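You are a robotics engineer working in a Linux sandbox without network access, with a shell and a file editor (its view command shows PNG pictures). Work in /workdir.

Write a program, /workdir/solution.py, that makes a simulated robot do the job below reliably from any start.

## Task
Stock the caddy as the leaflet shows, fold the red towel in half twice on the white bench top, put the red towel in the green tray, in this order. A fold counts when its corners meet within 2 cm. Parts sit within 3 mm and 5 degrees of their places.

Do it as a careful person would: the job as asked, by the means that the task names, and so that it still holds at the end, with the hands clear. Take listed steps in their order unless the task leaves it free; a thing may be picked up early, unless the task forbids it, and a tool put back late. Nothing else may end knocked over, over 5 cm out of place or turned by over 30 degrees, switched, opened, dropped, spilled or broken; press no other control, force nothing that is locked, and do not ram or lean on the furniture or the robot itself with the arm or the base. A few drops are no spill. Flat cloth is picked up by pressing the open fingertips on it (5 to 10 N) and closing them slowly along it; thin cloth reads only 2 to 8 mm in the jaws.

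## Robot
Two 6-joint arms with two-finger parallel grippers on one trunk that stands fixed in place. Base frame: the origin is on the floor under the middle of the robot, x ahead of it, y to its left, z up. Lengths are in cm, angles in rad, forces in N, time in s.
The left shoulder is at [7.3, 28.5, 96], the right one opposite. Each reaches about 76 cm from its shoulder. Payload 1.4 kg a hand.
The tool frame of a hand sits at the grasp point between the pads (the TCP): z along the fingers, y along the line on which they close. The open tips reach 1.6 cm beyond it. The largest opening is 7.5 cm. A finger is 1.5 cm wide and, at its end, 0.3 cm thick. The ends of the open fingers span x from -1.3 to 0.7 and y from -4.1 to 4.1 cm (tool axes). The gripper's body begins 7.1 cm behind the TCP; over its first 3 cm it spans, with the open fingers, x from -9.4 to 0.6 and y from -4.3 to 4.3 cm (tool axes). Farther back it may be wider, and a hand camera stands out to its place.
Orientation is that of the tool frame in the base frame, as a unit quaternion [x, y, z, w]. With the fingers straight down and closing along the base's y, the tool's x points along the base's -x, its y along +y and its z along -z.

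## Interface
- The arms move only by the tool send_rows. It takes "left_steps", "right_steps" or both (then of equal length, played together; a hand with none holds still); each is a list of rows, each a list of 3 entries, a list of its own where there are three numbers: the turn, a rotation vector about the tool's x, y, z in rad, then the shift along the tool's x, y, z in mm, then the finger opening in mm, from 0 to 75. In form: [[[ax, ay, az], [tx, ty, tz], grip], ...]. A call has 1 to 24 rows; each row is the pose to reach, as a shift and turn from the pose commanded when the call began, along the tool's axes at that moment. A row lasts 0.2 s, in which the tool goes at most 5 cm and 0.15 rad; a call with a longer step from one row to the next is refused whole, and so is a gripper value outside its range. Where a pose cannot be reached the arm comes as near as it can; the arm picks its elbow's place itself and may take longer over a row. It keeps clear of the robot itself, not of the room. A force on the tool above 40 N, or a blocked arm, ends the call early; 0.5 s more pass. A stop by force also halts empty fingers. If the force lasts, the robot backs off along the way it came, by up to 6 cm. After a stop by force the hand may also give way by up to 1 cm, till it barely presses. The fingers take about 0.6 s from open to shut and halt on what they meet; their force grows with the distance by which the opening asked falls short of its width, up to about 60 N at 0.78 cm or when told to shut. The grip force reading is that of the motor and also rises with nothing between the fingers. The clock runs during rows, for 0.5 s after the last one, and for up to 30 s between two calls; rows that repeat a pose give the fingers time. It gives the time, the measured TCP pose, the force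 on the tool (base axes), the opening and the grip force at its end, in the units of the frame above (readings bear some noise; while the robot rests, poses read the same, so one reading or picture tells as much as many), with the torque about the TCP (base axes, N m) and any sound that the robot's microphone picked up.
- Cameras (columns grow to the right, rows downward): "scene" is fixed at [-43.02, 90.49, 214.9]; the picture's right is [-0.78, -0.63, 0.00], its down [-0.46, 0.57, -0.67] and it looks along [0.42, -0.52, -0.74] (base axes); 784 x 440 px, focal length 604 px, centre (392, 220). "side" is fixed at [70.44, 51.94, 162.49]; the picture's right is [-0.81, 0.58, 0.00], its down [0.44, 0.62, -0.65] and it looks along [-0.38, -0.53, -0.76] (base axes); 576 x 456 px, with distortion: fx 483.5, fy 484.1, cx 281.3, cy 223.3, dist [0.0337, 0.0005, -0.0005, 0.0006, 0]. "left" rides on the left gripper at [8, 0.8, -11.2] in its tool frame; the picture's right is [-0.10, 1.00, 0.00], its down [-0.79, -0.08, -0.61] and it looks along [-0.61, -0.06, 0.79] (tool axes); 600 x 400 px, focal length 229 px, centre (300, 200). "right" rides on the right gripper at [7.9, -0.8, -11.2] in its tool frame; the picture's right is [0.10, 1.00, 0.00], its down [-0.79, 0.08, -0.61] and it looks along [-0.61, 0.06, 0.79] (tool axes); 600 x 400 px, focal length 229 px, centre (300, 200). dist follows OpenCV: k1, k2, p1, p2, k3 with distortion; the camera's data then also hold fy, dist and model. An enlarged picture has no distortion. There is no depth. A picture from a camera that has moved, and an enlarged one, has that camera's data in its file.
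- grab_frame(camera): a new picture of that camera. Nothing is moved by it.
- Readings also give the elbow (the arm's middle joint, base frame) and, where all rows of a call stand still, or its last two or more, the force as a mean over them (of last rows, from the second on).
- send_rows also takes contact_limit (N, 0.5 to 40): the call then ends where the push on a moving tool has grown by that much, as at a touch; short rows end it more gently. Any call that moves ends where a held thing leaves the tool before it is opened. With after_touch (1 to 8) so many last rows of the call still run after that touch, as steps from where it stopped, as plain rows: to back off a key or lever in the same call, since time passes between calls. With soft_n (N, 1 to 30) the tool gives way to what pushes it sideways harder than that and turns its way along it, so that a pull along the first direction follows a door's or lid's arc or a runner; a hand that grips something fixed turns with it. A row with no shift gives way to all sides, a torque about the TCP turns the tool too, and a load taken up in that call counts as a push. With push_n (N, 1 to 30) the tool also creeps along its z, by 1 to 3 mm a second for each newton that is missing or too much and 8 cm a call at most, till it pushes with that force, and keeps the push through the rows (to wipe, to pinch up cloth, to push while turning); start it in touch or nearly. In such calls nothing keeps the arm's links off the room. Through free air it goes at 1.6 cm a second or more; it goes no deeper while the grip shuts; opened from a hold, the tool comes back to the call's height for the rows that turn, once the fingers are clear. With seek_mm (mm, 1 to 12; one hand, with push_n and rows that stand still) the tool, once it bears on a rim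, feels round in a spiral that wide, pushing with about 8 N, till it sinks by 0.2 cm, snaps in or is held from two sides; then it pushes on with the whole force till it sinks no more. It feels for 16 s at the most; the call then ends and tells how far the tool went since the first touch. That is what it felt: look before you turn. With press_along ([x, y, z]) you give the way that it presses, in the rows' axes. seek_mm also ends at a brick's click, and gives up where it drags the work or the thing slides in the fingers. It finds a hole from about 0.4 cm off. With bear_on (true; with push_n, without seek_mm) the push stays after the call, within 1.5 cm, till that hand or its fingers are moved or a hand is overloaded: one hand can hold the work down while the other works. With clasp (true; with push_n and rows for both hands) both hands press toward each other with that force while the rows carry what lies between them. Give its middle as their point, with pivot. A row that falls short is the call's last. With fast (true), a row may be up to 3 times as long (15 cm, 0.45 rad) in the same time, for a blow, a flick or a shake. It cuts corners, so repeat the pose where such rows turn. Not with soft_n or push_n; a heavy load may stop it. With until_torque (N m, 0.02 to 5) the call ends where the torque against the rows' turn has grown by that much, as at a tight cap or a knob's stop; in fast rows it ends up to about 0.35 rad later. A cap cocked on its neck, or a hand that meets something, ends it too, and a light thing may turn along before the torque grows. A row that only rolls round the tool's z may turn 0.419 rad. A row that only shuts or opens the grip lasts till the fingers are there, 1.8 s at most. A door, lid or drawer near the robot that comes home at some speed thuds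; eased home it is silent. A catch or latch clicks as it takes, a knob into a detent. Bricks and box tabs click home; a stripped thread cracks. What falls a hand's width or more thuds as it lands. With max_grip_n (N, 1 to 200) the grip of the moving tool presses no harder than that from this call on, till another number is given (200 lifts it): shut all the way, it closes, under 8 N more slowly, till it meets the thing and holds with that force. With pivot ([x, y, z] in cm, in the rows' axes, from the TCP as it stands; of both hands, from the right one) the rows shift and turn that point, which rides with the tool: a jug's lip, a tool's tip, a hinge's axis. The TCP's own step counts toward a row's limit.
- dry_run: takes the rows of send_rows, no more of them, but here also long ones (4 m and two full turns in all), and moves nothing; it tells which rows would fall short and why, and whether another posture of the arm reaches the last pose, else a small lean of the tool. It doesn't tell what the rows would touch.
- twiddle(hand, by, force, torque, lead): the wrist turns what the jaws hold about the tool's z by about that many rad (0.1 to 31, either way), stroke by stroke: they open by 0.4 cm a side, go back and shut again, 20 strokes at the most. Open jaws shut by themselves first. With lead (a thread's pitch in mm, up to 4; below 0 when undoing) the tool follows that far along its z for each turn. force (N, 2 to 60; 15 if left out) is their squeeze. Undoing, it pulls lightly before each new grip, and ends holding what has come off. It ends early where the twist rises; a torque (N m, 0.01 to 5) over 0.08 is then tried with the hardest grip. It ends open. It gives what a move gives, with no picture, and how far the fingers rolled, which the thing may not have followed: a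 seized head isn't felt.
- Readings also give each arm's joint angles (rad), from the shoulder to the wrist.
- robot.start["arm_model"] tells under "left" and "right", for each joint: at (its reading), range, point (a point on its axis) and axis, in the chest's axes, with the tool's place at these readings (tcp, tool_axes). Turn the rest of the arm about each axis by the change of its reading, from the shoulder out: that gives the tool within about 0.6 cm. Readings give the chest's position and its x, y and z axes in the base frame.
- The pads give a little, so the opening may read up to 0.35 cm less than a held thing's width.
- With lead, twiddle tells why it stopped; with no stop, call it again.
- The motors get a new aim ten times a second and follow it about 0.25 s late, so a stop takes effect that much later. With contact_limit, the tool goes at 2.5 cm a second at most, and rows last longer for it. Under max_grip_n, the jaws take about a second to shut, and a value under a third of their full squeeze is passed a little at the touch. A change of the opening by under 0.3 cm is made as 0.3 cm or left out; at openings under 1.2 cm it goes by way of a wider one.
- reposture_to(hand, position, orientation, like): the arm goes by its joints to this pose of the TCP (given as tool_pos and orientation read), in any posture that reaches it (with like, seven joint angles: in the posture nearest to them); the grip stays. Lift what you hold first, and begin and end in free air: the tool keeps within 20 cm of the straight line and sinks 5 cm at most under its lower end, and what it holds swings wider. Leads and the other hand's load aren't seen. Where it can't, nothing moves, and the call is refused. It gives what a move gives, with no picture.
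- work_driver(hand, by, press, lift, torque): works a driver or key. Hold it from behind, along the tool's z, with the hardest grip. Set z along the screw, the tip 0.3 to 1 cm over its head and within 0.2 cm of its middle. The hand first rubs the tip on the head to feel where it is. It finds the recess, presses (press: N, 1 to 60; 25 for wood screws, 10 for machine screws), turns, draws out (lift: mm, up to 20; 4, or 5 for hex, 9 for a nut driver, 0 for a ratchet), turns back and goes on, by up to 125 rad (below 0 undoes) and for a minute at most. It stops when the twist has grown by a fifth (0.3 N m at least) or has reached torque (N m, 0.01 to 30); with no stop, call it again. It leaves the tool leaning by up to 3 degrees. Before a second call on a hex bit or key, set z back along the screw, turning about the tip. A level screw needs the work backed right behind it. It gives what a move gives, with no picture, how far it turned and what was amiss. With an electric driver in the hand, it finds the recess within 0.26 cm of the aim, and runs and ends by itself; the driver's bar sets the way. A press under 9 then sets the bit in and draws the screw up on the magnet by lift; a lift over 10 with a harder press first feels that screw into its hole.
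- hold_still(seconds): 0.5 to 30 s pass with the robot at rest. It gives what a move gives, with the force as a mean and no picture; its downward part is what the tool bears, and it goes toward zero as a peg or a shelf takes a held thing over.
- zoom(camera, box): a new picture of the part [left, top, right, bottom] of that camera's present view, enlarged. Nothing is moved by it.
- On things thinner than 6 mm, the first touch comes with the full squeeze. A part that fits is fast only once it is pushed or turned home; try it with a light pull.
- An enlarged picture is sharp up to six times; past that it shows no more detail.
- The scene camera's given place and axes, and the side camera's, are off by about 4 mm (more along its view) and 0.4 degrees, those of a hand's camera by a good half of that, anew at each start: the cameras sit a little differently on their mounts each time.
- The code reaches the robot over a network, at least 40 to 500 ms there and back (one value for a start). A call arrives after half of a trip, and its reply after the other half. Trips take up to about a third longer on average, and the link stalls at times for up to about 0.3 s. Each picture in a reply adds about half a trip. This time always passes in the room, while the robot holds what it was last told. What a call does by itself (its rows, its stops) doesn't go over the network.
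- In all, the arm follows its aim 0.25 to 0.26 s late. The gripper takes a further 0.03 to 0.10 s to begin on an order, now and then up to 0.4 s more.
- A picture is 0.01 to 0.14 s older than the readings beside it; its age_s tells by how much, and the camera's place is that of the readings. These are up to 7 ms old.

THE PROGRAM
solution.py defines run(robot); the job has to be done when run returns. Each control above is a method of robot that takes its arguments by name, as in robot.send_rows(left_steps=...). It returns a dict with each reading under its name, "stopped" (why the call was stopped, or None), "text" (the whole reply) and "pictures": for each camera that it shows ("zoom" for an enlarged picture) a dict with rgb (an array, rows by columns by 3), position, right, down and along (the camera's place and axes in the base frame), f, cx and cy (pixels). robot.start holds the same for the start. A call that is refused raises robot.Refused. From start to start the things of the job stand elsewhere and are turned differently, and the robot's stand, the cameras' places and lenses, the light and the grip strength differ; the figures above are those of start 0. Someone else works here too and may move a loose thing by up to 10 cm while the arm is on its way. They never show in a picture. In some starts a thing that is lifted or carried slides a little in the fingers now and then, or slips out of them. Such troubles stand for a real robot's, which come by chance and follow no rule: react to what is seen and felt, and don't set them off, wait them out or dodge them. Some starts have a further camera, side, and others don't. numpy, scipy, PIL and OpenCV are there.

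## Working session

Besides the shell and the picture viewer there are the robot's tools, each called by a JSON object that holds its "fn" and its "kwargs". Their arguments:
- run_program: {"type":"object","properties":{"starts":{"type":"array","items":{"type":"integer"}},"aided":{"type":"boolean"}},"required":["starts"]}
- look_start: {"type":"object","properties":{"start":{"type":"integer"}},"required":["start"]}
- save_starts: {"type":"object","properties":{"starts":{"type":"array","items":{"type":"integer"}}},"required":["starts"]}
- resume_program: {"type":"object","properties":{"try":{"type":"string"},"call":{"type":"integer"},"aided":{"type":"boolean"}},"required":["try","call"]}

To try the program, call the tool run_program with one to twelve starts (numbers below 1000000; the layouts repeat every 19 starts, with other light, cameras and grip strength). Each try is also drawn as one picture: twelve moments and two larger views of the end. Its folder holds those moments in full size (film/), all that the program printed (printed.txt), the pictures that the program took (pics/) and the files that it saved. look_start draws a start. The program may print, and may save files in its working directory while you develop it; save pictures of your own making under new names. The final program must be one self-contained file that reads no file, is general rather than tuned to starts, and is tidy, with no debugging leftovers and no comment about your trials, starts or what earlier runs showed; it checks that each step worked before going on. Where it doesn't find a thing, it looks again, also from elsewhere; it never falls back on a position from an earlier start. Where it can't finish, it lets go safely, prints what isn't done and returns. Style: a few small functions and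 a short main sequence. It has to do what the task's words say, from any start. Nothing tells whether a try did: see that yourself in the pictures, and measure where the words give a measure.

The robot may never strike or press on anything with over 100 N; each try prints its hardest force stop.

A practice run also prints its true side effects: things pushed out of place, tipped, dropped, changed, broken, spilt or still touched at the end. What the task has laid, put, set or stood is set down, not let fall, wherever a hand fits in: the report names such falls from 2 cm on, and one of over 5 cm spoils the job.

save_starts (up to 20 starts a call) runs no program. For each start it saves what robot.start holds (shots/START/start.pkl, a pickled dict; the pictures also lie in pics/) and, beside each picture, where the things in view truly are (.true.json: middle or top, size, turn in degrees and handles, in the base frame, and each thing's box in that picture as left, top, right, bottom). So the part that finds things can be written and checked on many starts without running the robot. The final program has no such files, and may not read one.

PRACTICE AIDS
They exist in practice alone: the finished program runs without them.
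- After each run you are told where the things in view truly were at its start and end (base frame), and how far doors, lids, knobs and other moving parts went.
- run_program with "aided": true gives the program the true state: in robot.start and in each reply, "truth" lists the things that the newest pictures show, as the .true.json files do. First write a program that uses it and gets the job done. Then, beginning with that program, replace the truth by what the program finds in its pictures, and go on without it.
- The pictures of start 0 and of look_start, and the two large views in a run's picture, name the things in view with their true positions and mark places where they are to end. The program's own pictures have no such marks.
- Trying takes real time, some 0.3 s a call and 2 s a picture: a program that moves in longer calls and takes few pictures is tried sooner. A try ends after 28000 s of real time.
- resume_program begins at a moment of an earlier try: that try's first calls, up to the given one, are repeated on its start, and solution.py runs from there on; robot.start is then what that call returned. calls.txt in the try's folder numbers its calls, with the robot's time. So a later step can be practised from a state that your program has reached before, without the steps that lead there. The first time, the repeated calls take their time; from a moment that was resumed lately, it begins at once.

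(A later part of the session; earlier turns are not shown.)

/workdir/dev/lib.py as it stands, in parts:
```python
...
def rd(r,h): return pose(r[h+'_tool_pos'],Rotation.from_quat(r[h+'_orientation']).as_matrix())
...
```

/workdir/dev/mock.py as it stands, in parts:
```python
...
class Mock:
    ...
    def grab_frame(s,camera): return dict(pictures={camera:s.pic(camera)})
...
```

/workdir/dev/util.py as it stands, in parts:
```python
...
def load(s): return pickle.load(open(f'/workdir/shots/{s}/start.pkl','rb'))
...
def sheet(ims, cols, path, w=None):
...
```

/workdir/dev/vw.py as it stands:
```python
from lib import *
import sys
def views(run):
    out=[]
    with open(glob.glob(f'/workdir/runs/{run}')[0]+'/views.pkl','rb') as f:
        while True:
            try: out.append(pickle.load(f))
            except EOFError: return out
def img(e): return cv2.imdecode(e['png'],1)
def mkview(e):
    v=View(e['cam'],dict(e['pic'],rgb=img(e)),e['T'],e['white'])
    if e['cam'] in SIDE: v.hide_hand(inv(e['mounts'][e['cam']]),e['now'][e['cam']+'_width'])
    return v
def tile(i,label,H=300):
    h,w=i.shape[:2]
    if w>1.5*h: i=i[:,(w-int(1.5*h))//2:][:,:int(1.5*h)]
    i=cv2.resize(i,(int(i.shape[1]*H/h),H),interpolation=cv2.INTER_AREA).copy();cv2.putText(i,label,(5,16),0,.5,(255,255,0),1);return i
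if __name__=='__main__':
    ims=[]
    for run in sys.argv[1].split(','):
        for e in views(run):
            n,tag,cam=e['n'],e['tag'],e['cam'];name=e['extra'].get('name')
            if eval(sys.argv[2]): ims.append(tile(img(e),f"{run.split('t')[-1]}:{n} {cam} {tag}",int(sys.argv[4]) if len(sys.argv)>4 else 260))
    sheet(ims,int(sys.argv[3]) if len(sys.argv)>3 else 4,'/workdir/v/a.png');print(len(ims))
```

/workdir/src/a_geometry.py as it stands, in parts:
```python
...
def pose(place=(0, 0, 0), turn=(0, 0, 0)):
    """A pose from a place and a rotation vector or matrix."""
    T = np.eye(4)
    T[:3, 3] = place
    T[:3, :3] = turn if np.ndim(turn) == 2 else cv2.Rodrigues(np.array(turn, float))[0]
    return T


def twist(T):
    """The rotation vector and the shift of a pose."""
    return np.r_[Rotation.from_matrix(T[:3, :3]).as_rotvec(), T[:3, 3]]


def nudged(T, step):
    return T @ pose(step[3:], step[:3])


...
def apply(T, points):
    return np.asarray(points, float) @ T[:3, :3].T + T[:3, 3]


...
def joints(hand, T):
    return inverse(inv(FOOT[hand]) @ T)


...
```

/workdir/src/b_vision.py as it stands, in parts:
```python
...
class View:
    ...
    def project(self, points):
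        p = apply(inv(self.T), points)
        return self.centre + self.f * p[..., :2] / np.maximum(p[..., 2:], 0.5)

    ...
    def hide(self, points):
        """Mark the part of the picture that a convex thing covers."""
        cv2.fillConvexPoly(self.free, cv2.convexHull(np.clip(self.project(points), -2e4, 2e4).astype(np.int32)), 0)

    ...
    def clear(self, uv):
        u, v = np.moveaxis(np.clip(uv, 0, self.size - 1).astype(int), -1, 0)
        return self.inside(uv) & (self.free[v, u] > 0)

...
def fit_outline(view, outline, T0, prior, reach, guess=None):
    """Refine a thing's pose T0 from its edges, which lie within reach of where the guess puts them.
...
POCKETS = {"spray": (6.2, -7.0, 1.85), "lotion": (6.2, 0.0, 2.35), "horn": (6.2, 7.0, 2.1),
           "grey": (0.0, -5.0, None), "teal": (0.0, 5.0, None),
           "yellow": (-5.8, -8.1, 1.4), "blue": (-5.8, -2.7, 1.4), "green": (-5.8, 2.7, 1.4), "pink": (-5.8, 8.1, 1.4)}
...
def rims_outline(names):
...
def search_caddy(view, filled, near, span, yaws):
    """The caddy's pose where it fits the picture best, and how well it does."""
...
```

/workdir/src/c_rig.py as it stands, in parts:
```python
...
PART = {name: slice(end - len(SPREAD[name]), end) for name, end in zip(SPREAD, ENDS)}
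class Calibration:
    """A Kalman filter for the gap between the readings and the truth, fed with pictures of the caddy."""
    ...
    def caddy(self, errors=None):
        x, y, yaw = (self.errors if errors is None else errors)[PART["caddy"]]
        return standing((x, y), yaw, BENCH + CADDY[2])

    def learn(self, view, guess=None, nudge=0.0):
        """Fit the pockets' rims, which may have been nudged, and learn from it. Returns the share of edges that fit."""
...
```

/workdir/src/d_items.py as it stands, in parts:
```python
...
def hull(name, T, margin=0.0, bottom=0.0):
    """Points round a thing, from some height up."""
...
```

View /workdir/v/a.png

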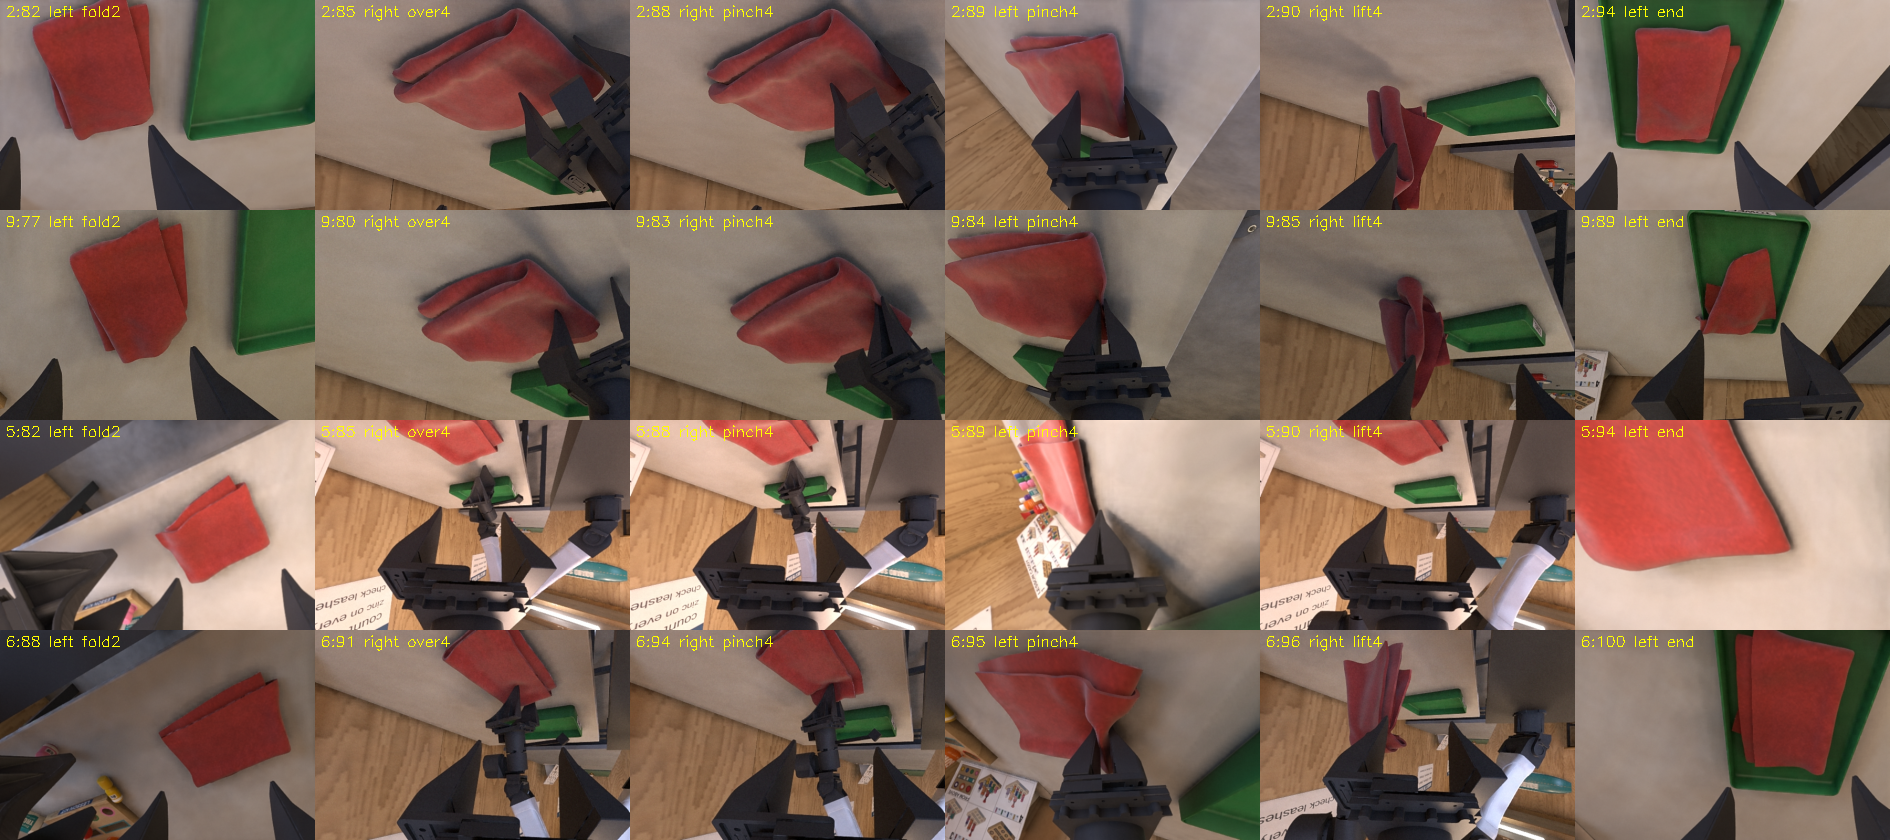

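```bash
cd /workdir/dev; cat > q1.py <<'E'
from vw import *
ims=[]
for r,ns in (('007_start15',(15,16)),('007_start14',(15,27,31)),('007_start6',(25,26,27))):
    V=views(r)
    for n in ns:
        e=V[n];print(r,n,e['tag'],e['now']['t'],e['now']['right_width'],[ (t['centre'],t['tilt']) for t in e['truth'] or [] if 'horn' in t['name']]);ims.append(tile(img(e),f'{r} {n}',300))
sheet(ims,4,'/workdir/v/a.png')
E
python3 q1.py; ls ../runs/007_start6; grep -n "" ../runs/007_start6/calls.txt | awk -F'[ :]+' '1' | sed -n 88,108p | cut -c1-170
```

```text
007_start15 15 sight 51.8 3.4 [([57.0, -63.2, 80.2], 0)]
007_start15 16 sight 56.5 3.4 [([57.0, -63.2, 80.2], 0)]
007_start14 15 sight 54.7 3.38 [([43.3, -12.6, 80.2], 0)]
007_start14 27 take 119.2 5.8 [([43.3, -12.6, 80.2], 0)]
007_start14 31 take 133.9 5.8 [([43.3, -12.6, 80.2], 0)]
007_start6 25 take 105.4 5.81 [([52.7, -9.4, 80.2], 0)]
007_start6 26 survey 118.0 7.51 [([44.0, -37.5, 79.0], 90)]
007_start6 27 survey 119.8 7.51 [([44.0, -37.5, 79.0], 90)]
calls.txt
film
film.png
log.txt
pics
printed.txt
solution.py
views.pkl
88:88 112.5 s send_rows
89:89 114.4 s send_rows
90:90 115.7 s send_rows
91:91 118.0 s send_rows
92:92 118.1 s grab_frame
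93:93 119.8 s send_rows
94:94 120.0 s grab_frame
95:95 121.7 s send_rows
96:96 121.9 s grab_frame
97:97 126.4 s send_rows
98:98 126.5 s grab_frame
99:99 128.1 s send_rows
100:100 128.2 s grab_frame
101:101 130.5 s send_rows
102:102 130.7 s grab_frame
103:103 134.3 s send_rows
104:104 134.5 s grab_frame
105:105 136.4 s send_rows
106:106 136.5 s grab_frame
107:107 138.5 s send_rows
108:108 138.6 s grab_frame
```

View /workdir/v/a.png

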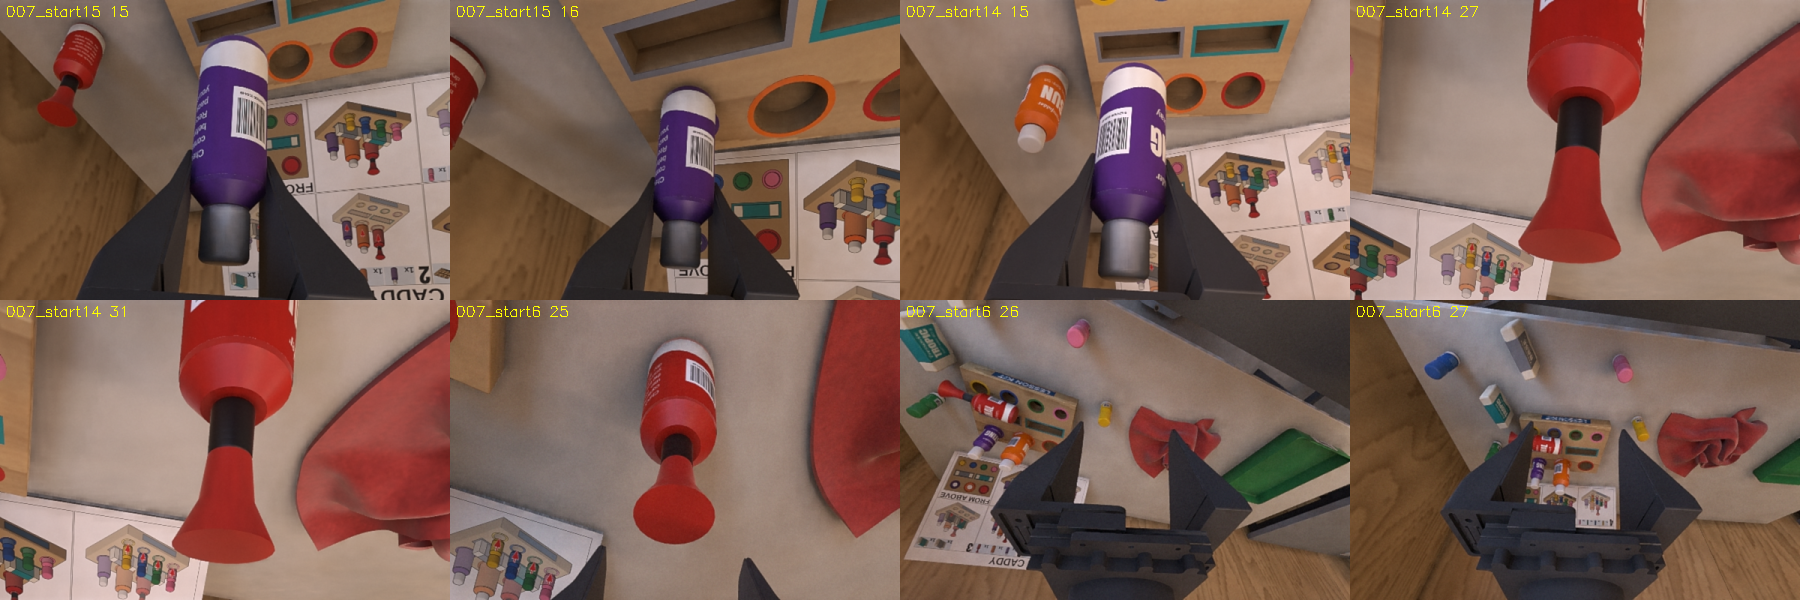

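```bash
cd /workdir/dev; cat lib.py; cat > q2.py <<'E'
from vw import *
import copy
for r,ns in (('007_start15',(15,16,21,26)),('007_start14',(15,19))):
  V=views(r)
  for n in ns:
    e=V[n];v=mkview(e);c=Calibration(e['mounts']);c.errors=e['errors'].copy();c.doubt=e['doubt'].copy()
    x=e['extra'];T=e['at']['right']
    v.hide(hull(x['name'],T@x['item'],0.3))
    c2=copy.deepcopy(c);T0=v.T.copy()
    sh=c2.learn(v,nudge=.1)
    print(r,n,e['tag'],round(sh,2),twist(inv(T0)@v.T).round(3))
    im=img(e).copy()
    for TT,col,cc in ((T0,(0,255,0),c),(v.T,(255,255,0),c2)):
        v.T=TT
        for _,P,N in rims_outline(POCKETS)(None):
            uv=v.project(apply(cc.caddy(),P[:,0]))
            for p,ok in zip(uv,v.clear(uv)):
                if ok: cv2.circle(im,tuple(int(a) for a in p),1,col,-1)
    globals().setdefault('ims',[]).append(tile(im,f'{r} {n}',400))
sheet(ims,3,'/workdir/v/a.png')
E
python3 q2.py
```

```text
import glob
from util import load,truth,sheet,pic,pickle,Image,json
for _f in sorted(glob.glob('/workdir/src/[a-y]_*.py')): exec(compile(open(_f).read(),_f,'exec'))
np.set_printoptions(precision=2,suppress=True,linewidth=170)
def camT(c): return pose(c['position'],Rotation.from_matrix(np.stack([c['right'],c['down'],c['along']],1)).as_matrix())
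def bench_of(s): return np.array([t for t in truth(s) if t['name']=='white bench top'][0]['top'])
def draw(view,outline,T,k=1,im=None,col=(0,255,0)):
    if im is None: im=cv2.resize(view.rgb.astype(np.uint8),None,fx=k,fy=k,interpolation=cv2.INTER_CUBIC)
    for c,P,N in outline(apply(inv(T),view.T[:3,3])):
        for p in view.project(apply(T,P[:,0])): cv2.circle(im,tuple(np.clip(np.rint((p*k-.5)*8),-1e6,1e6).astype(int)),6,col if c else (255,255,255),-1,cv2.LINE_AA,3)
    return im
ORDER=['horn','lotion','spray','teal','grey','pink','green','blue','yellow']
def true_items(s):
    """true start places by colour name (union over the cameras' lists)"""
    best=max((truth(s,c) for c in ('scene','side','right','left')),key=lambda T:sum(t['name'].split()[-1] in('horn','bottle','can','block','stick') for t in T))
    T=[t for t in best if t['name'].split()[-1] in('horn','bottle','can','block','stick')]
    assert len(T)==9,s
    return {n:standing(t['centre'],t['yaw']+90) for n,t in zip(ORDER,T)}
def rd(r,h): return pose(r[h+'_tool_pos'],Rotation.from_quat(r[h+'_orientation']).as_matrix())
class FakeRobot:
    def __init__(s,start): s.start=start
def bounds(name,T,m=0): return hull(name,T,m,-m)
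007_start15 15 sight 0.98 [ 0.    0.    0.   -0.02 -0.03 -0.03]
007_start15 16 sight 0.05 [ 0. -0.  0.  0.  0.  0.]
007_start15 21 sight 0.02 [-0. -0.  0.  0.  0.  0.]
007_start15 26 sight 0.04 [-0. -0.  0.  0. -0.  0.]
007_start14 15 sight 0.24 [-0. -0.  0.  0. -0. -0.]
007_start14 19 sight 0.95 [ 0.    0.    0.    0.03 -0.04 -0.01]
```

View /workdir/v/a.png

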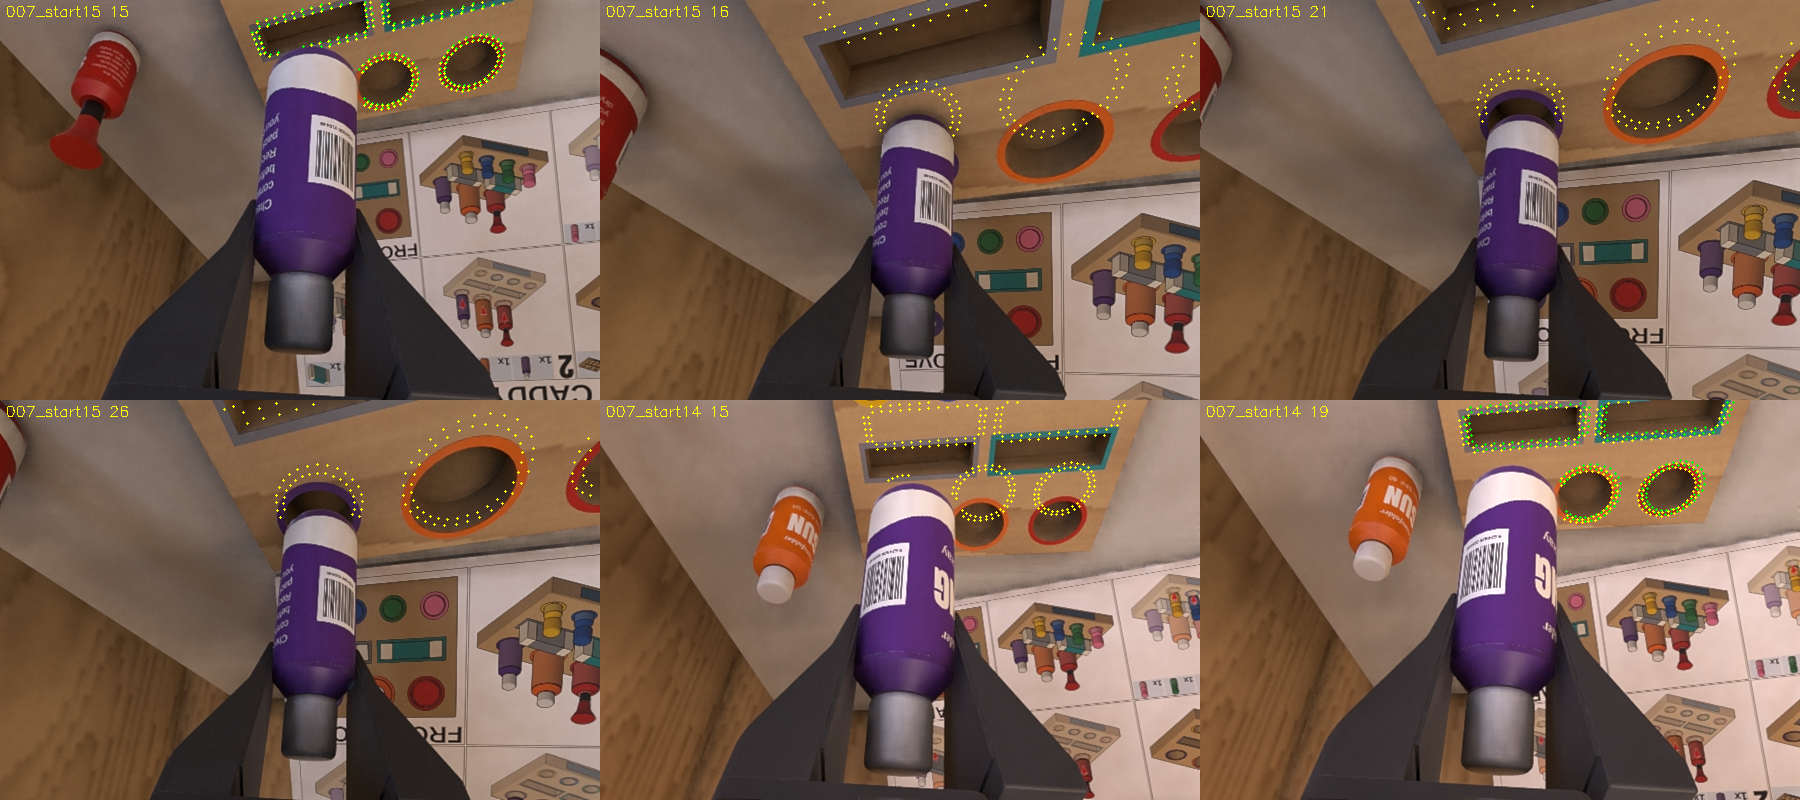

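```bash
cd /workdir/dev; cat > q3.py <<'E'
from vw import *
for r,ns in (('007_start15',(15,16,21,26,31,36)),('007_start14',(14,15,19,20))):
  V=views(r)
  for n in ns:
    e=V[n];now=e['now'];q=joints('right',rd(now,'right'))
    c=[t for t in e['truth'] or [] if t['name']=='lesson caddy']
    print(r,n,np.array(now['right_joint angles']),q,now['right_tool_pos'],now['right_ft_force'],e['pic'].get('age_s'),c and (c[0].get('centre'),c[0].get('yaw')),e['errors'][PART['caddy']], (e['pic']['position']-(rd(now,'right')@e['mounts']['right'])[:3,3]).round(2))
E
python3 q3.py
```

```text
007_start15 15 [-0.29  0.75  0.    0.69  1.35  1.6   0.11] [-0.29  0.75  0.69  1.35  1.54  0.11] [51.59, -43.55, 100.29] [-13.0, 4.3, -8.3] 0.027 ([58.1, -40.5, 75.5], -90.0) [ 58.35 -39.89   0.22] [-0.04  0.03  0.04]
007_start15 16 [-0.28  1.2   0.    0.5   0.9   1.62  0.09] [-0.28  1.2   0.51  0.9   1.52  0.09] [63.75, -47.05, 85.39] [-0.1, -1.0, 0.3] 0.029 ([58.1, -40.5, 75.5], -90.0) [ 58.38 -39.93   0.24] [-0.17  0.05 -0.12]
007_start15 21 [-0.27  1.18  0.    0.55  0.87  1.62  0.09] [-0.27  1.18  0.55  0.87  1.52  0.1 ] [63.78, -46.75, 85.39] [-7.4, 2.3, -1.3] 0.052 ([58.1, -40.5, 75.5], -90.0) [ 58.25 -39.87   0.35] [-0.04 -0.01  0.02]
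007_start15 26 [-0.27  1.19  0.    0.51  0.9   1.62  0.09] [-0.27  1.19  0.5   0.91  1.52  0.09] [63.86, -46.76, 85.98] [2.0, -0.7, -0.3] 0.053 ([58.1, -40.5, 75.5], -90.0) [ 58.42 -39.88   0.46] [-0.05  0.03 -0.01]
007_start15 31 [-0.28  1.15  0.    0.59  0.85  1.62  0.1 ] [-0.28  1.15  0.59  0.85  1.52  0.09] [63.54, -47.0, 85.67] [-3.2, 1.3, -0.6] 0.042 ([58.1, -40.5, 75.5], -90.0) [ 58.12 -40.     0.17] [-0.07  0.03  0.02]
007_start15 36 [-0.28  1.17  0.    0.53  0.85  1.62  0.09] [-0.28  1.17  0.54  0.85  1.52  0.09] [64.48, -47.2, 86.52] [3.3, -1.2, -0.9] 0.038 ([58.1, -40.5, 75.5], -90.0) [ 58.38 -40.02   0.4 ] [-0.02  0.    0.2 ]
007_start14 14 [ 0.23 -0.26  0.    2.46  0.39  1.61 -0.04] [ 0.23 -0.26  2.47  0.38  1.53 -0.04] [32.8, -24.59, 89.02] [0.7, 2.2, 3.0] 0.036 ([58.1, -30.5, 75.5], -90.0) [ 57.69 -30.56  -0.23] [-0.04  0.01  0.09]
007_start14 15 [-0.11  0.78  0.    0.62  1.35  1.61 -0.03] [-0.11  0.78  0.62  1.35  1.53 -0.03] [54.39, -36.06, 101.11] [-12.1, 1.9, -8.8] 0.038 ([58.1, -30.5, 75.5], -90.0) [ 57.69 -30.56  -0.23] [-0.16  0.01  0.05]
007_start14 19 [-0.11  0.75  0.    0.69  1.33  1.61 -0.02] [-0.11  0.75  0.69  1.33  1.54 -0.02] [53.74, -36.08, 100.5] [-14.3, 1.8, -9.2] 0.042 ([58.1, -30.5, 75.5], -90.0) [ 57.72 -30.47  -0.11] [-0.09 -0.01 -0.02]
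007_start14 20 [-0.11  0.89  0.    1.09  0.52  1.63 -0.04] [-0.11  0.88  1.09  0.52  1.51 -0.05] [63.77, -37.42, 86.76] [2.8, 0.5, 0.2] 0.019 ([58.1, -30.5, 75.5], -90.0) [ 57.75 -30.61  -0.16] [-0.05  0.01  0.09]
```

```bash
cd /workdir/dev; cat > q2.py <<'E'
from vw import *
import copy
for r,ns in (('007_start15',(15,16,21,26,31,36,41,46,51)),('007_start14',(15,19))):
  V=views(r)
  for n in ns:
    e=V[n];v=mkview(e);c=Calibration(e['mounts']);c.errors=e['errors'].copy();c.doubt=e['doubt'].copy()
    x=e['extra'];T=e['at']['right']
    v.hide(hull(x['name'],T@x['item'],0.3))
    g,sc=search_caddy(v,[],c.caddy()[:2,3],6,np.arange(-9,10,1.5))
    y,_,sh=fit_outline(v,rims_outline(POCKETS),g,np.diag(np.square([.1,.1,.1,2,2,2])),.6)
    Tc=c.caddy()@inv(nudged(g,y))@v.T   # true camera
    A=Tc@inv(e['mounts']['right']);B=v.T@inv(e['mounts']['right'])
    print(r,n,round(sc,2),round(sh,2),'dq',(joints('right',A)-joints('right',B)).round(3),'dpos',(A-B)[:3,3],'drot',np.degrees(twist(A@inv(B))[:3]),'e',c.errors[PART['right']][:6].round(3),joints('right',rd(e['now'],'right'))[2].round(2))
E
python3 q2.py; python3 -c "
from lib import *
m=load(0)['arm_model']['right']
for j in (m['joints'] if 'joints' in m else m): print(j if not isinstance(j,dict) else (j['range'],j['axis']))"
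```

```text
007_start15 15 0.55 0.98 dq [-0.   -0.02  0.04 -0.02  0.01 -0.  ] dpos [-0.16 -0.01 -0.09] drot [ 0.14 -0.22  0.09] e [ 0.   -0.02  0.03 -0.05  0.01 -0.03] 0.69
007_start15 16 0.3 0.96 dq [-0.   -0.05  0.16 -0.07  0.   -0.  ] dpos [-1.49  0.2  -1.65] drot [ 0.65  1.91 -0.11] e [ 0.   -0.02  0.03 -0.05  0.01 -0.04] 0.51
007_start15 21 0.38 0.99 dq [ 0.   -0.06  0.13 -0.07 -0.01  0.  ] dpos [-0.7   0.17 -0.37] drot [-0.4  -0.02 -0.27] e [ 0.   -0.02  0.04 -0.05  0.01 -0.04] 0.55
007_start15 26 0.38 0.99 dq [ 0.   -0.04  0.1  -0.06 -0.01  0.  ] dpos [-0.52  0.16 -0.38] drot [-0.23  0.13 -0.13] e [ 0.   -0.02  0.03 -0.05  0.01 -0.04] 0.5
007_start15 31 0.38 1.0 dq [ 0.   -0.05  0.1  -0.05 -0.01  0.01] dpos [-0.57  0.29 -0.3 ] drot [-0.31  0.09 -0.33] e [-0.   -0.02  0.04 -0.06  0.02 -0.04] 0.59
007_start15 36 0.23 0.99 dq [ 0.   -0.05  0.18 -0.07  0.   -0.  ] dpos [-2.    0.73 -2.84] drot [1.1  3.57 0.28] e [-0.   -0.02  0.04 -0.06  0.02 -0.04] 0.54
007_start15 41 0.34 0.98 dq [ 0.01 -0.05  0.12 -0.06 -0.01  0.  ] dpos [-0.88  0.48 -1.01] drot [-0.1   1.03 -0.16] e [-0.   -0.02  0.04 -0.06  0.02 -0.04] 0.55
007_start15 46 0.29 1.0 dq [-0.   -0.02 -0.01 -0.03  0.   -0.  ] dpos [ 0.77 -0.35  1.64] drot [-0.82 -2.79  0.02] e [-0.   -0.02  0.04 -0.06  0.01 -0.04] 0.38
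007_start15 51 0.33 0.98 dq [-0.   -0.06  0.16 -0.07  0.   -0.  ] dpos [-1.21  0.27 -1.24] drot [0.42 1.25 0.02] e [-0.   -0.02  0.04 -0.06  0.01 -0.04] 0.45
007_start14 15 0.58 0.96 dq [ 0.   -0.03  0.11 -0.03  0.   -0.  ] dpos [-0.76  0.22 -1.39] drot [0.56 2.76 0.19] e [-0.01  0.    0.01  0.04  0.02  0.08] 0.62
007_start14 19 0.61 0.95 dq [ 0.   -0.02  0.04 -0.02  0.    0.  ] dpos [-0.08  0.2  -0.12] drot [0.14 0.   0.15] e [-0.01  0.    0.01  0.04  0.02  0.08] 0.69
at
range
point
axis
slides
tcp
tool_axes
```

```bash
cd /workdir/dev; python3 -c "
from lib import *
m=load(0)['arm_model']['right']
for k in ('at','range','axis','point'): print(k,np.round(m[k],2).tolist())"; cat > q4.py <<'E'
from vw import *
rows=[]
for r in sorted(glob.glob('/workdir/runs/007_*')):
  V=views(r.split('/')[-1])
  for e,f in zip(V,V[1:]):
    if e['tag']!='sight' or e['cam']!='right' or 'item' not in e['extra'] or e['now']['right_width']>5: continue
    q=joints('right',rd(e['now'],'right'))
    if q[2]>1.0: continue
    v=mkview(e);c=Calibration(e['mounts']);c.errors=e['errors'].copy();x=e['extra'];T=e['at']['right']
    v.hide(hull(x['name'],T@x['item'],0.3))
    for nm in x['filled']: v.hide(hull(nm,c.caddy()@pose((*POCKETS[nm][:2],-2.2)),.2,2.2))
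    g,sc=search_caddy(v,x['filled'],c.caddy()[:2,3],4,np.arange(-3,4,1.5))
    y,_,sh=fit_outline(v,rims_outline(POCKETS),g,np.diag(np.square([.1,.1,.1,2,2,2])),.6)
    A=c.caddy()@inv(nudged(g,y))@v.T@inv(e['mounts']['right']);B=v.T@inv(e['mounts']['right'])
    rows.append((round(q[2],2),r[-2:],e['n'],round(sh,2),(A-B)[:3,3].round(1).tolist(),np.degrees(twist(A@inv(B))[1]).round(1),round(T[2,3]),e['now']['right_ft_force']))
for r in sorted(rows): print(*r)
E
python3 q4.py
```

```text
at [-1.09, 0.38, 0.0, 1.44, 1.32, 1.58, -1.09]
range [[-2.58, 3.02], [-1.54, 2.06], [0.0, 0.0], [0.03, 3.05], [-1.54, 1.54], [0.03, 3.11], [-2.06, 2.06]]
axis [[0.0, 0.0, 1.0], [0.89, 0.46, 0.0], [0.0, 0.0, 0.0], [0.89, 0.46, 0.0], [0.89, 0.46, 0.0], [-0.46, 0.89, -0.01], [-0.01, -0.01, -1.0]]
point [[6.0, -30.0, -4.09], [6.92, -31.77, 0.0], [6.92, -31.77, 0.0], [11.45, -40.47, 24.51], [23.08, -62.85, 24.35], [24.93, -66.41, 16.98], [23.07, -62.95, 13.42]]
0.36 12 15 0.97 [0.0, -0.0, -0.1] 0.0 101 [-5.6, 0.8, -3.2]
0.38 15 46 1.0 [0.8, -0.4, 1.6] -2.8 87 [2.7, -0.7, -0.5]
0.4 t2 37 1.0 [-0.0, 0.1, 0.0] -0.2 84 [-10.1, -1.6, -0.1]
0.43 t2 38 0.99 [-0.0, 0.2, 0.0] -0.2 85 [-9.3, -0.7, -0.4]
0.45 15 51 0.98 [-1.2, 0.3, -1.2] 1.2 87 [-2.3, 0.8, -0.3]
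0.48 t2 26 0.92 [0.2, 0.1, -0.1] 0.2 101 [0.3, 0.9, -0.1]
0.49 t2 33 1.0 [0.1, -0.1, -0.0] -0.1 84 [3.6, -0.6, 0.3]
0.5 12 21 0.95 [-0.0, -0.3, 0.0] 0.3 101 [-7.2, 0.3, -5.3]
0.5 12 25 0.85 [-0.3, -0.2, 0.1] -0.2 101 [-9.2, -3.7, -6.8]
0.5 15 26 0.99 [-0.5, 0.2, -0.4] 0.1 87 [2.0, -0.7, -0.3]
0.51 15 16 0.96 [-1.5, 0.2, -1.7] 1.9 86 [-0.1, -1.0, 0.3]
0.53 12 22 1.0 [0.1, -0.1, -0.1] 0.4 86 [-15.6, 0.0, -3.8]
0.54 15 36 0.1 [-3.7, 2.1, -0.2] 2.0 87 [3.3, -1.2, -0.9]
0.55 15 21 0.99 [-0.7, 0.2, -0.4] -0.0 86 [-7.4, 2.3, -1.3]
0.55 15 41 0.98 [-0.9, 0.5, -1.0] 1.0 87 [-3.8, 2.1, -2.5]
0.56 t9 33 0.97 [-0.0, -0.0, -0.1] 0.1 84 [3.3, 0.3, -0.2]
0.58 12 17 0.98 [-0.0, -0.0, -0.1] 0.1 86 [5.1, -0.9, -0.7]
0.59 15 31 1.0 [-0.6, 0.3, -0.3] 0.1 87 [-3.2, 1.3, -0.6]
0.6 15 45 0.95 [0.1, -0.1, -0.1] -0.2 100 [-9.3, 2.4, -4.6]
0.61 12 16 0.99 [-0.0, 0.1, -0.3] 0.2 85 [17.9, -1.7, -0.2]
0.61 15 40 0.94 [-0.1, 0.2, -0.1] -0.2 101 [-9.7, 3.0, -4.8]
0.62 14 15 0.96 [-0.8, 0.2, -1.4] 2.8 101 [-12.1, 1.9, -8.8]
0.62 15 28 1.0 [0.0, -0.1, 0.5] -1.3 102 [-8.5, 2.2, -5.5]
0.62 t2 27 1.0 [0.1, -0.1, -0.0] -0.2 86 [-5.6, -0.9, -0.8]
0.63 15 50 0.92 [-0.1, 0.1, -0.2] -0.1 101 [10.7, -2.3, 4.5]
0.63 t2 29 0.95 [0.1, 0.0, -0.0] 0.2 87 [8.1, 3.6, -0.5]
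0.63 t9 29 0.99 [0.1, -0.0, -0.0] 0.1 84 [12.4, -1.7, -0.3]
0.64 15 18 1.0 [-0.0, -0.3, 0.3] -0.9 102 [-8.5, 3.0, -4.4]
0.64 t3 25 0.99 [0.0, -0.0, -0.1] -0.1 84 [7.8, -0.2, -0.5]
0.65 t3 16 1.0 [-0.0, 0.1, -0.2] 0.1 85 [-1.6, 0.2, -2.0]
0.66 12 18 0.99 [0.0, -0.1, -0.1] 0.2 85 [17.7, -2.1, -0.4]
0.66 15 35 0.97 [-0.1, 0.1, -0.1] -0.2 100 [-11.4, 2.8, -6.3]
0.66 t2 19 0.98 [0.1, 0.0, -0.1] 0.2 85 [6.0, -0.2, -0.2]
0.67 t2 23 0.97 [-0.0, 0.1, -0.2] 0.0 86 [11.5, 1.9, -1.4]
0.67 t3 20 0.99 [0.0, -0.1, -0.1] 0.1 87 [14.1, -0.5, 0.0]
0.67 t9 21 0.97 [-0.1, -0.1, -0.1] -0.2 87 [-1.4, -0.4, -0.5]
0.68 15 20 0.97 [-0.4, 0.0, -0.1] -0.2 100 [-10.9, 3.0, -4.7]
0.68 15 25 0.97 [-0.2, -0.0, -0.2] -0.1 100 [6.7, -2.3, 2.3]
0.69 14 19 0.95 [-0.1, 0.2, -0.1] 0.0 100 [-14.3, 1.8, -9.2]
0.69 14 25 0.99 [-0.0, 0.1, -0.1] 0.1 87 [-14.8, 0.8, -3.0]
0.69 15 15 0.98 [-0.2, -0.0, -0.1] -0.2 101 [-13.0, 4.3, -8.3]
0.69 t2 28 0.93 [0.0, -0.2, -0.0] -0.2 86 [2.7, 1.1, -1.6]
0.69 t2 36 1.0 [-0.1, 0.0, 0.1] 0.1 100 [-7.7, 0.6, -5.1]
0.69 t5 23 0.95 [-0.1, -0.3, -0.3] 0.4 86 [18.5, -2.4, -0.7]
0.69 t8 33 1.0 [-0.1, -0.2, -0.1] -0.0 85 [15.3, -0.6, 0.0]
0.71 15 53 1.0 [-0.2, -0.2, -0.1] -0.1 102 [10.5, -4.7, 4.9]
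0.72 t5 28 0.98 [0.0, -0.0, -0.1] 0.3 85 [12.7, -0.3, -0.8]
0.73 15 30 0.97 [-0.7, 0.1, -0.1] -0.2 100 [-4.7, 0.8, -2.4]
0.73 15 48 1.0 [-0.2, -0.3, -0.0] -0.2 101 [4.0, -2.1, 0.9]
0.76 15 33 1.0 [-0.3, -0.2, -0.0] -0.1 101 [-11.6, 4.8, -8.2]
0.77 15 38 1.0 [-0.2, -0.2, -0.1] 0.0 101 [10.3, -3.7, 4.4]
0.78 12 27 0.9 [0.1, -0.3, -0.1] 0.1 87 [9.4, 3.2, -0.8]
0.78 14 23 0.93 [-0.0, -0.1, -0.1] 0.1 100 [14.3, 0.6, 3.0]
0.79 t2 32 1.0 [-0.1, 0.1, 0.0] -0.2 101 [-11.4, -2.5, -8.1]
0.8 14 24 0.99 [-0.1, -0.2, -0.1] 0.2 86 [6.2, 0.1, -0.4]
0.8 15 24 1.0 [0.0, 0.1, -0.1] -0.0 101 [-8.8, 0.2, -4.9]
0.8 15 43 1.0 [-0.4, 0.1, -0.4] 0.7 101 [-4.8, 1.7, -4.8]
0.8 t2 22 0.94 [0.0, -0.3, -0.0] 0.1 101 [-13.0, -3.0, -8.3]
0.81 15 44 0.99 [0.6, -0.3, -0.0] -0.2 101 [-13.2, 0.0, -7.3]
0.82 15 23 1.0 [-0.2, -0.1, -0.0] -0.2 100 [-10.6, 2.4, -7.4]
0.85 t3 21 0.99 [-0.0, 0.1, -0.1] 0.1 87 [5.4, 0.3, 0.0]
0.86 15 39 1.0 [0.1, 0.1, -0.0] -0.1 101 [6.6, -1.5, 1.5]
0.86 15 54 1.0 [0.1, 0.0, 0.0] -0.1 101 [-5.5, -0.4, -3.5]
0.86 t8 22 1.0 [-0.1, -0.1, -0.1] 0.2 85 [5.2, -0.9, 0.6]
0.86 t8 23 1.0 [0.0, 0.1, -0.1] 0.3 85 [4.7, -0.7, 0.0]
0.86 t8 24 1.0 [0.0, 0.0, -0.1] 0.2 85 [8.6, -1.8, 0.2]
0.88 15 34 1.0 [0.1, 0.1, -0.1] -0.0 101 [12.7, -2.5, 4.6]
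0.88 t3 19 0.96 [-0.0, -0.0, -0.0] -0.1 101 [-12.9, -2.1, -8.2]
0.89 15 49 1.0 [0.1, 0.1, 0.0] -0.1 101 [-8.1, -0.2, -6.1]
0.89 18 17 0.99 [0.2, -0.1, -0.2] -0.2 86 [-5.6, -0.4, -1.1]
0.89 t2 50 0.98 [-0.0, 0.2, 0.0] -0.1 85 [-7.9, -0.7, -1.1]
0.89 t5 24 0.99 [0.1, -0.0, -0.1] 0.2 87 [14.6, -0.3, 0.1]
0.89 t9 24 0.95 [0.2, 0.1, -0.2] 0.2 101 [-12.1, -4.7, -8.3]
0.9 t2 53 0.98 [-0.1, -0.1, -0.1] -0.4 100 [5.6, 0.8, 1.4]
0.9 t8 29 0.98 [0.1, -0.1, -0.1] 0.3 87 [14.3, -0.4, 0.1]
0.91 t0 17 0.99 [-0.1, 0.2, -0.2] -0.0 85 [-8.5, 2.9, -1.8]
0.91 t3 24 0.99 [0.0, -0.2, -0.1] 0.1 100 [14.0, -0.4, 5.3]
0.91 t8 28 1.0 [0.0, -0.0, -0.1] 0.2 87 [2.2, 0.0, -0.8]
0.92 t0 30 1.0 [0.0, -0.2, -0.1] 0.1 86 [-6.7, -0.1, -1.7]
0.92 t2 18 0.94 [-0.1, -0.1, -0.0] -0.1 101 [-12.3, 2.0, -6.0]
0.92 t9 28 1.0 [0.0, 0.3, 0.0] -0.1 100 [5.1, 1.5, 0.7]
0.93 t9 15 0.98 [-0.0, -0.1, -0.1] -0.0 101 [-10.8, 1.8, -7.0]
0.93 t9 20 0.98 [-0.1, -0.3, 0.0] -0.1 101 [-13.5, 0.1, -8.3]
0.93 t9 25 0.92 [0.1, -0.0, -0.2] 0.1 86 [0.9, -0.2, -0.2]
0.94 t5 27 1.0 [-0.0, -0.5, 0.0] -0.2 101 [-9.2, -0.3, -5.7]
0.95 15 19 1.0 [-0.5, 0.3, 0.0] -0.1 100 [-10.0, -0.6, -7.2]
0.95 t5 19 0.99 [-0.1, 0.0, -0.2] 0.2 86 [11.4, -3.0, -1.0]
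0.96 15 29 1.0 [-0.9, 0.2, 0.1] -0.1 101 [-11.2, 0.2, -6.8]
0.96 t8 27 0.97 [-0.2, -0.0, 0.1] -0.1 100 [-12.2, -0.3, -8.0]
0.97 t2 46 1.0 [-0.0, -0.1, 0.0] -0.1 84 [4.2, -0.3, 0.2]
0.97 t9 32 0.99 [0.0, -0.2, 0.0] 0.1 100 [1.8, -1.5, -0.4]
0.98 t8 32 0.97 [-0.2, -0.5, -0.1] -0.5 100 [-7.5, 0.9, -5.7]
1.0 12 26 0.9 [0.1, 0.2, -0.1] 0.3 86 [-1.0, -0.2, -0.1]
```

```bash
cd /workdir; awk '$2>50 && $2<59' runs/007_start15/calls.txt; cp solution.py dev/sol_e5.py; cat > solution.py <<'E'
import numpy as np, cv2
def run(robot):
    prev=None
    for k in range(10):
        p=robot.grab_frame(camera='right');q=p['pictures']['right']
        g=cv2.cvtColor(q['rgb'],cv2.COLOR_RGB2GRAY)[:150].astype(np.float32)
        if prev is None: prev=g
        print(k,p.get('t'),np.round(q['position'],2),np.round(cv2.phaseCorrelate(prev,g)[0],1))
        if k>=4:
            r=robot.hold_still(seconds=0.5);print('   ',r['t'],r['right_tool_pos'],r['right_joint angles'],r['right_ft_force'])
E
```

```text
37 51.8 s send_rows
38 51.9 s zoom
39 53.5 s send_rows
40 55.3 s send_rows
41 56.5 s send_rows
42 56.6 s zoom
43 58.3 s send_rows
```

{"fn": "resume_program", "kwargs": {"try": "007_start15", "call": 41}}

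```text
start 15: the program ran to its end; ended at 64 s after 16 calls; force stops 0; side effects: kit spray is still touched; picture: runs/008_start15/film.png
truly, at the start (base frame, cm): signal horn middle [57.0, -63.2, 80.2], turned -17.0 degrees; sun lotion bottle middle [35.2, -32.7, 80.0], turned -14.0 degrees; sting spray can middle [35.6, -14.5, 79.4], turned 152.0 degrees; lesson wax block middle [36.3, -60.8, 76.7], turned 34.0 degrees; lesson wax block middle [36.0, -50.8, 76.7], turned 144.0 degrees; face zinc stick middle [39.8, -26.4, 77.5], turned 78.0 degrees; face zinc stick middle [45.7, -47.6, 77.5], turned -92.0 degrees; face zinc stick middle [54.3, -21.0, 77.5], turned 85.0 degrees; face zinc stick middle [38.8, -39.4, 77.5], turned 140.0 degrees; red towel middle [53.0, 1.1, 75.9], its own corners [[43.6, 9.2, 74.3], [57.8, 4.8, 74.5], [66.7, -5.2, 76.5], [40.0, -9.5, 74.3]], 36% lying open; white bench top top [66.6, -3.0, 74.0], turned -90.0 degrees; green tray top [49.6, 33.0, 74.4], turned -90.0 degrees; lesson caddy middle [58.1, -40.5, 75.5], turned -90.0 degrees
truly, at the end (base frame, cm): signal horn middle [57.0, -63.2, 80.2], turned -17.0 degrees; sun lotion bottle middle [35.2, -32.7, 80.0], turned -14.0 degrees; sting spray can middle [63.0, -47.3, 83.5], turned 97.0 degrees; lesson wax block middle [36.3, -60.8, 76.7], turned 34.0 degrees; lesson wax block middle [36.0, -50.8, 76.7], turned 144.0 degrees; face zinc stick middle [39.8, -26.4, 77.5], turned 78.0 degrees; face zinc stick middle [45.7, -47.6, 77.5], turned -92.0 degrees; face zinc stick middle [54.3, -21.0, 77.5], turned 85.0 degrees; face zinc stick middle [38.8, -39.4, 77.5], turned 140.0 degrees; red towel middle [53.0, 1.1, 75.9], its own corners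 [[43.6, 9.2, 74.3], [57.8, 4.8, 74.5], [66.7, -5.2, 76.5], [40.0, -9.5, 74.3]], 36% lying open; white bench top top [66.6, -3.0, 74.0], turned -90.0 degrees; green tray top [49.6, 33.0, 74.4], turned -90.0 degrees; lesson caddy middle [58.1, -40.5, 75.5], turned -90.0 degrees; leaflet middle [81.7, -32.4, 87.3], turned -92.0 degrees; green tray middle [49.6, 33.0, 76.0], turned -90.0 degrees
0 None [ 51.65 -42.93  90.75] [-0.  0.]
1 None [ 51.45 -42.88  90.47] [ 0. -0.]
2 None [ 51.33 -42.85  90.38] [-0.1 -0.9]
3 None [ 51.34 -42.85  90.41] [-0.1 -0. ]
4 None [ 51.47 -42.88  90.59] [0.1 0. ]
    58.2 [63.39, -46.95, 84.91] [-0.279, 1.201, 0.0, 0.515, 0.906, 1.621, 0.094] [-12.0, 3.0, -2.1]
5 None [ 51.49 -42.88  90.6 ] [ 0.1 -0. ]
    59.4 [63.39, -46.95, 84.91] [-0.279, 1.201, 0.0, 0.515, 0.906, 1.621, 0.094] [-11.8, 3.4, -2.2]
6 None [ 51.5  -42.88  90.61] [ 0.  -0.1]
    60.5 [63.4, -46.95, 84.92] [-0.279, 1.201, 0.0, 0.515, 0.906, 1.621, 0.094] [-11.5, 2.6, -1.6]
7 None [ 51.5  -42.88  90.61] [ 0. -0.]
    61.7 [63.41, -46.95, 84.93] [-0.279, 1.201, 0.0, 0.515, 0.906, 1.621, 0.094] [-10.9, 2.9, -2.3]
8 None [ 51.5  -42.9   90.65] [ 0.1 -0.1]
    62.9 [63.42, -46.95, 84.94] [-0.279, 1.201, 0.0, 0.513, 0.908, 1.621, 0.094] [-11.2, 2.9, -1.2]
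9 None [ 51.5  -42.9   90.65] [ 0.1 -0.1]
    64.1 [63.42, -46.95, 84.94] [-0.279, 1.201, 0.0, 0.513, 0.908, 1.621, 0.094] [-10.5, 3.0, -2.1]
```

```bash
cd /workdir/runs/008_start15; ls pics | head -30 | tr '\n' ' '; python3 - <<'E'
import cv2,glob,numpy as np,json
for f in sorted(glob.glob('pics/*right*.png')):
    i=cv2.imread(f).astype(float);b,g,r=i.transpose(2,0,1)
    m=(r>1.6*g)&(g>1.7*b)&(r>110);m[:,:320]=0;m[200:]=0;m[:,430:]=0
    j=json.load(open(f[:-3]+'json'))
    print(f,m.sum(),np.argwhere(m).mean(0).round(1) if m.any() else None,np.round(j['position'],2),np.round(j['along'],3),j.get('age_s'))
E
```

```text
052_right.json 052_right.png 053_right.json 053_right.png 054_right.json 054_right.png 055_right.json 055_right.png 056_right.json 056_right.png 058_right.json 058_right.png 061_right.json 061_right.png 063_right.json 063_right.png 065_right.json 065_right.png 067_right.json 067_right.png pics/052_right.png 875 [ 99.7 392.1] [ 51.65 -42.93  90.75] [ 0.881 -0.292 -0.372] 0.052
pics/053_right.png 877 [ 99.5 392.1] [ 51.45 -42.88  90.47] [ 0.876 -0.291 -0.385] 0.049
pics/054_right.png 889 [ 97.1 392.4] [ 51.33 -42.85  90.38] [ 0.873 -0.29  -0.392] 0.026
pics/055_right.png 857 [ 90.8 392.3] [ 51.34 -42.85  90.41] [ 0.873 -0.29  -0.392] 0.046
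pics/056_right.png 912 [ 81.5 392.9] [ 51.47 -42.88  90.59] [ 0.877 -0.291 -0.383] 0.033
pics/058_right.png 946 [ 79.5 393.1] [ 51.49 -42.88  90.6 ] [ 0.877 -0.291 -0.382] 0.05
pics/061_right.png 930 [ 79.5 392.9] [ 51.5  -42.88  90.61] [ 0.877 -0.291 -0.382] 0.043
pics/063_right.png 969 [ 79.2 393. ] [ 51.5  -42.88  90.61] [ 0.877 -0.291 -0.382] 0.026
pics/065_right.png 914 [ 78.9 393. ] [ 51.5  -42.9   90.65] [ 0.877 -0.291 -0.381] 0.042
pics/067_right.png 958 [ 78.8 393. ] [ 51.5  -42.9   90.65] [ 0.878 -0.291 -0.381] 0.049
```

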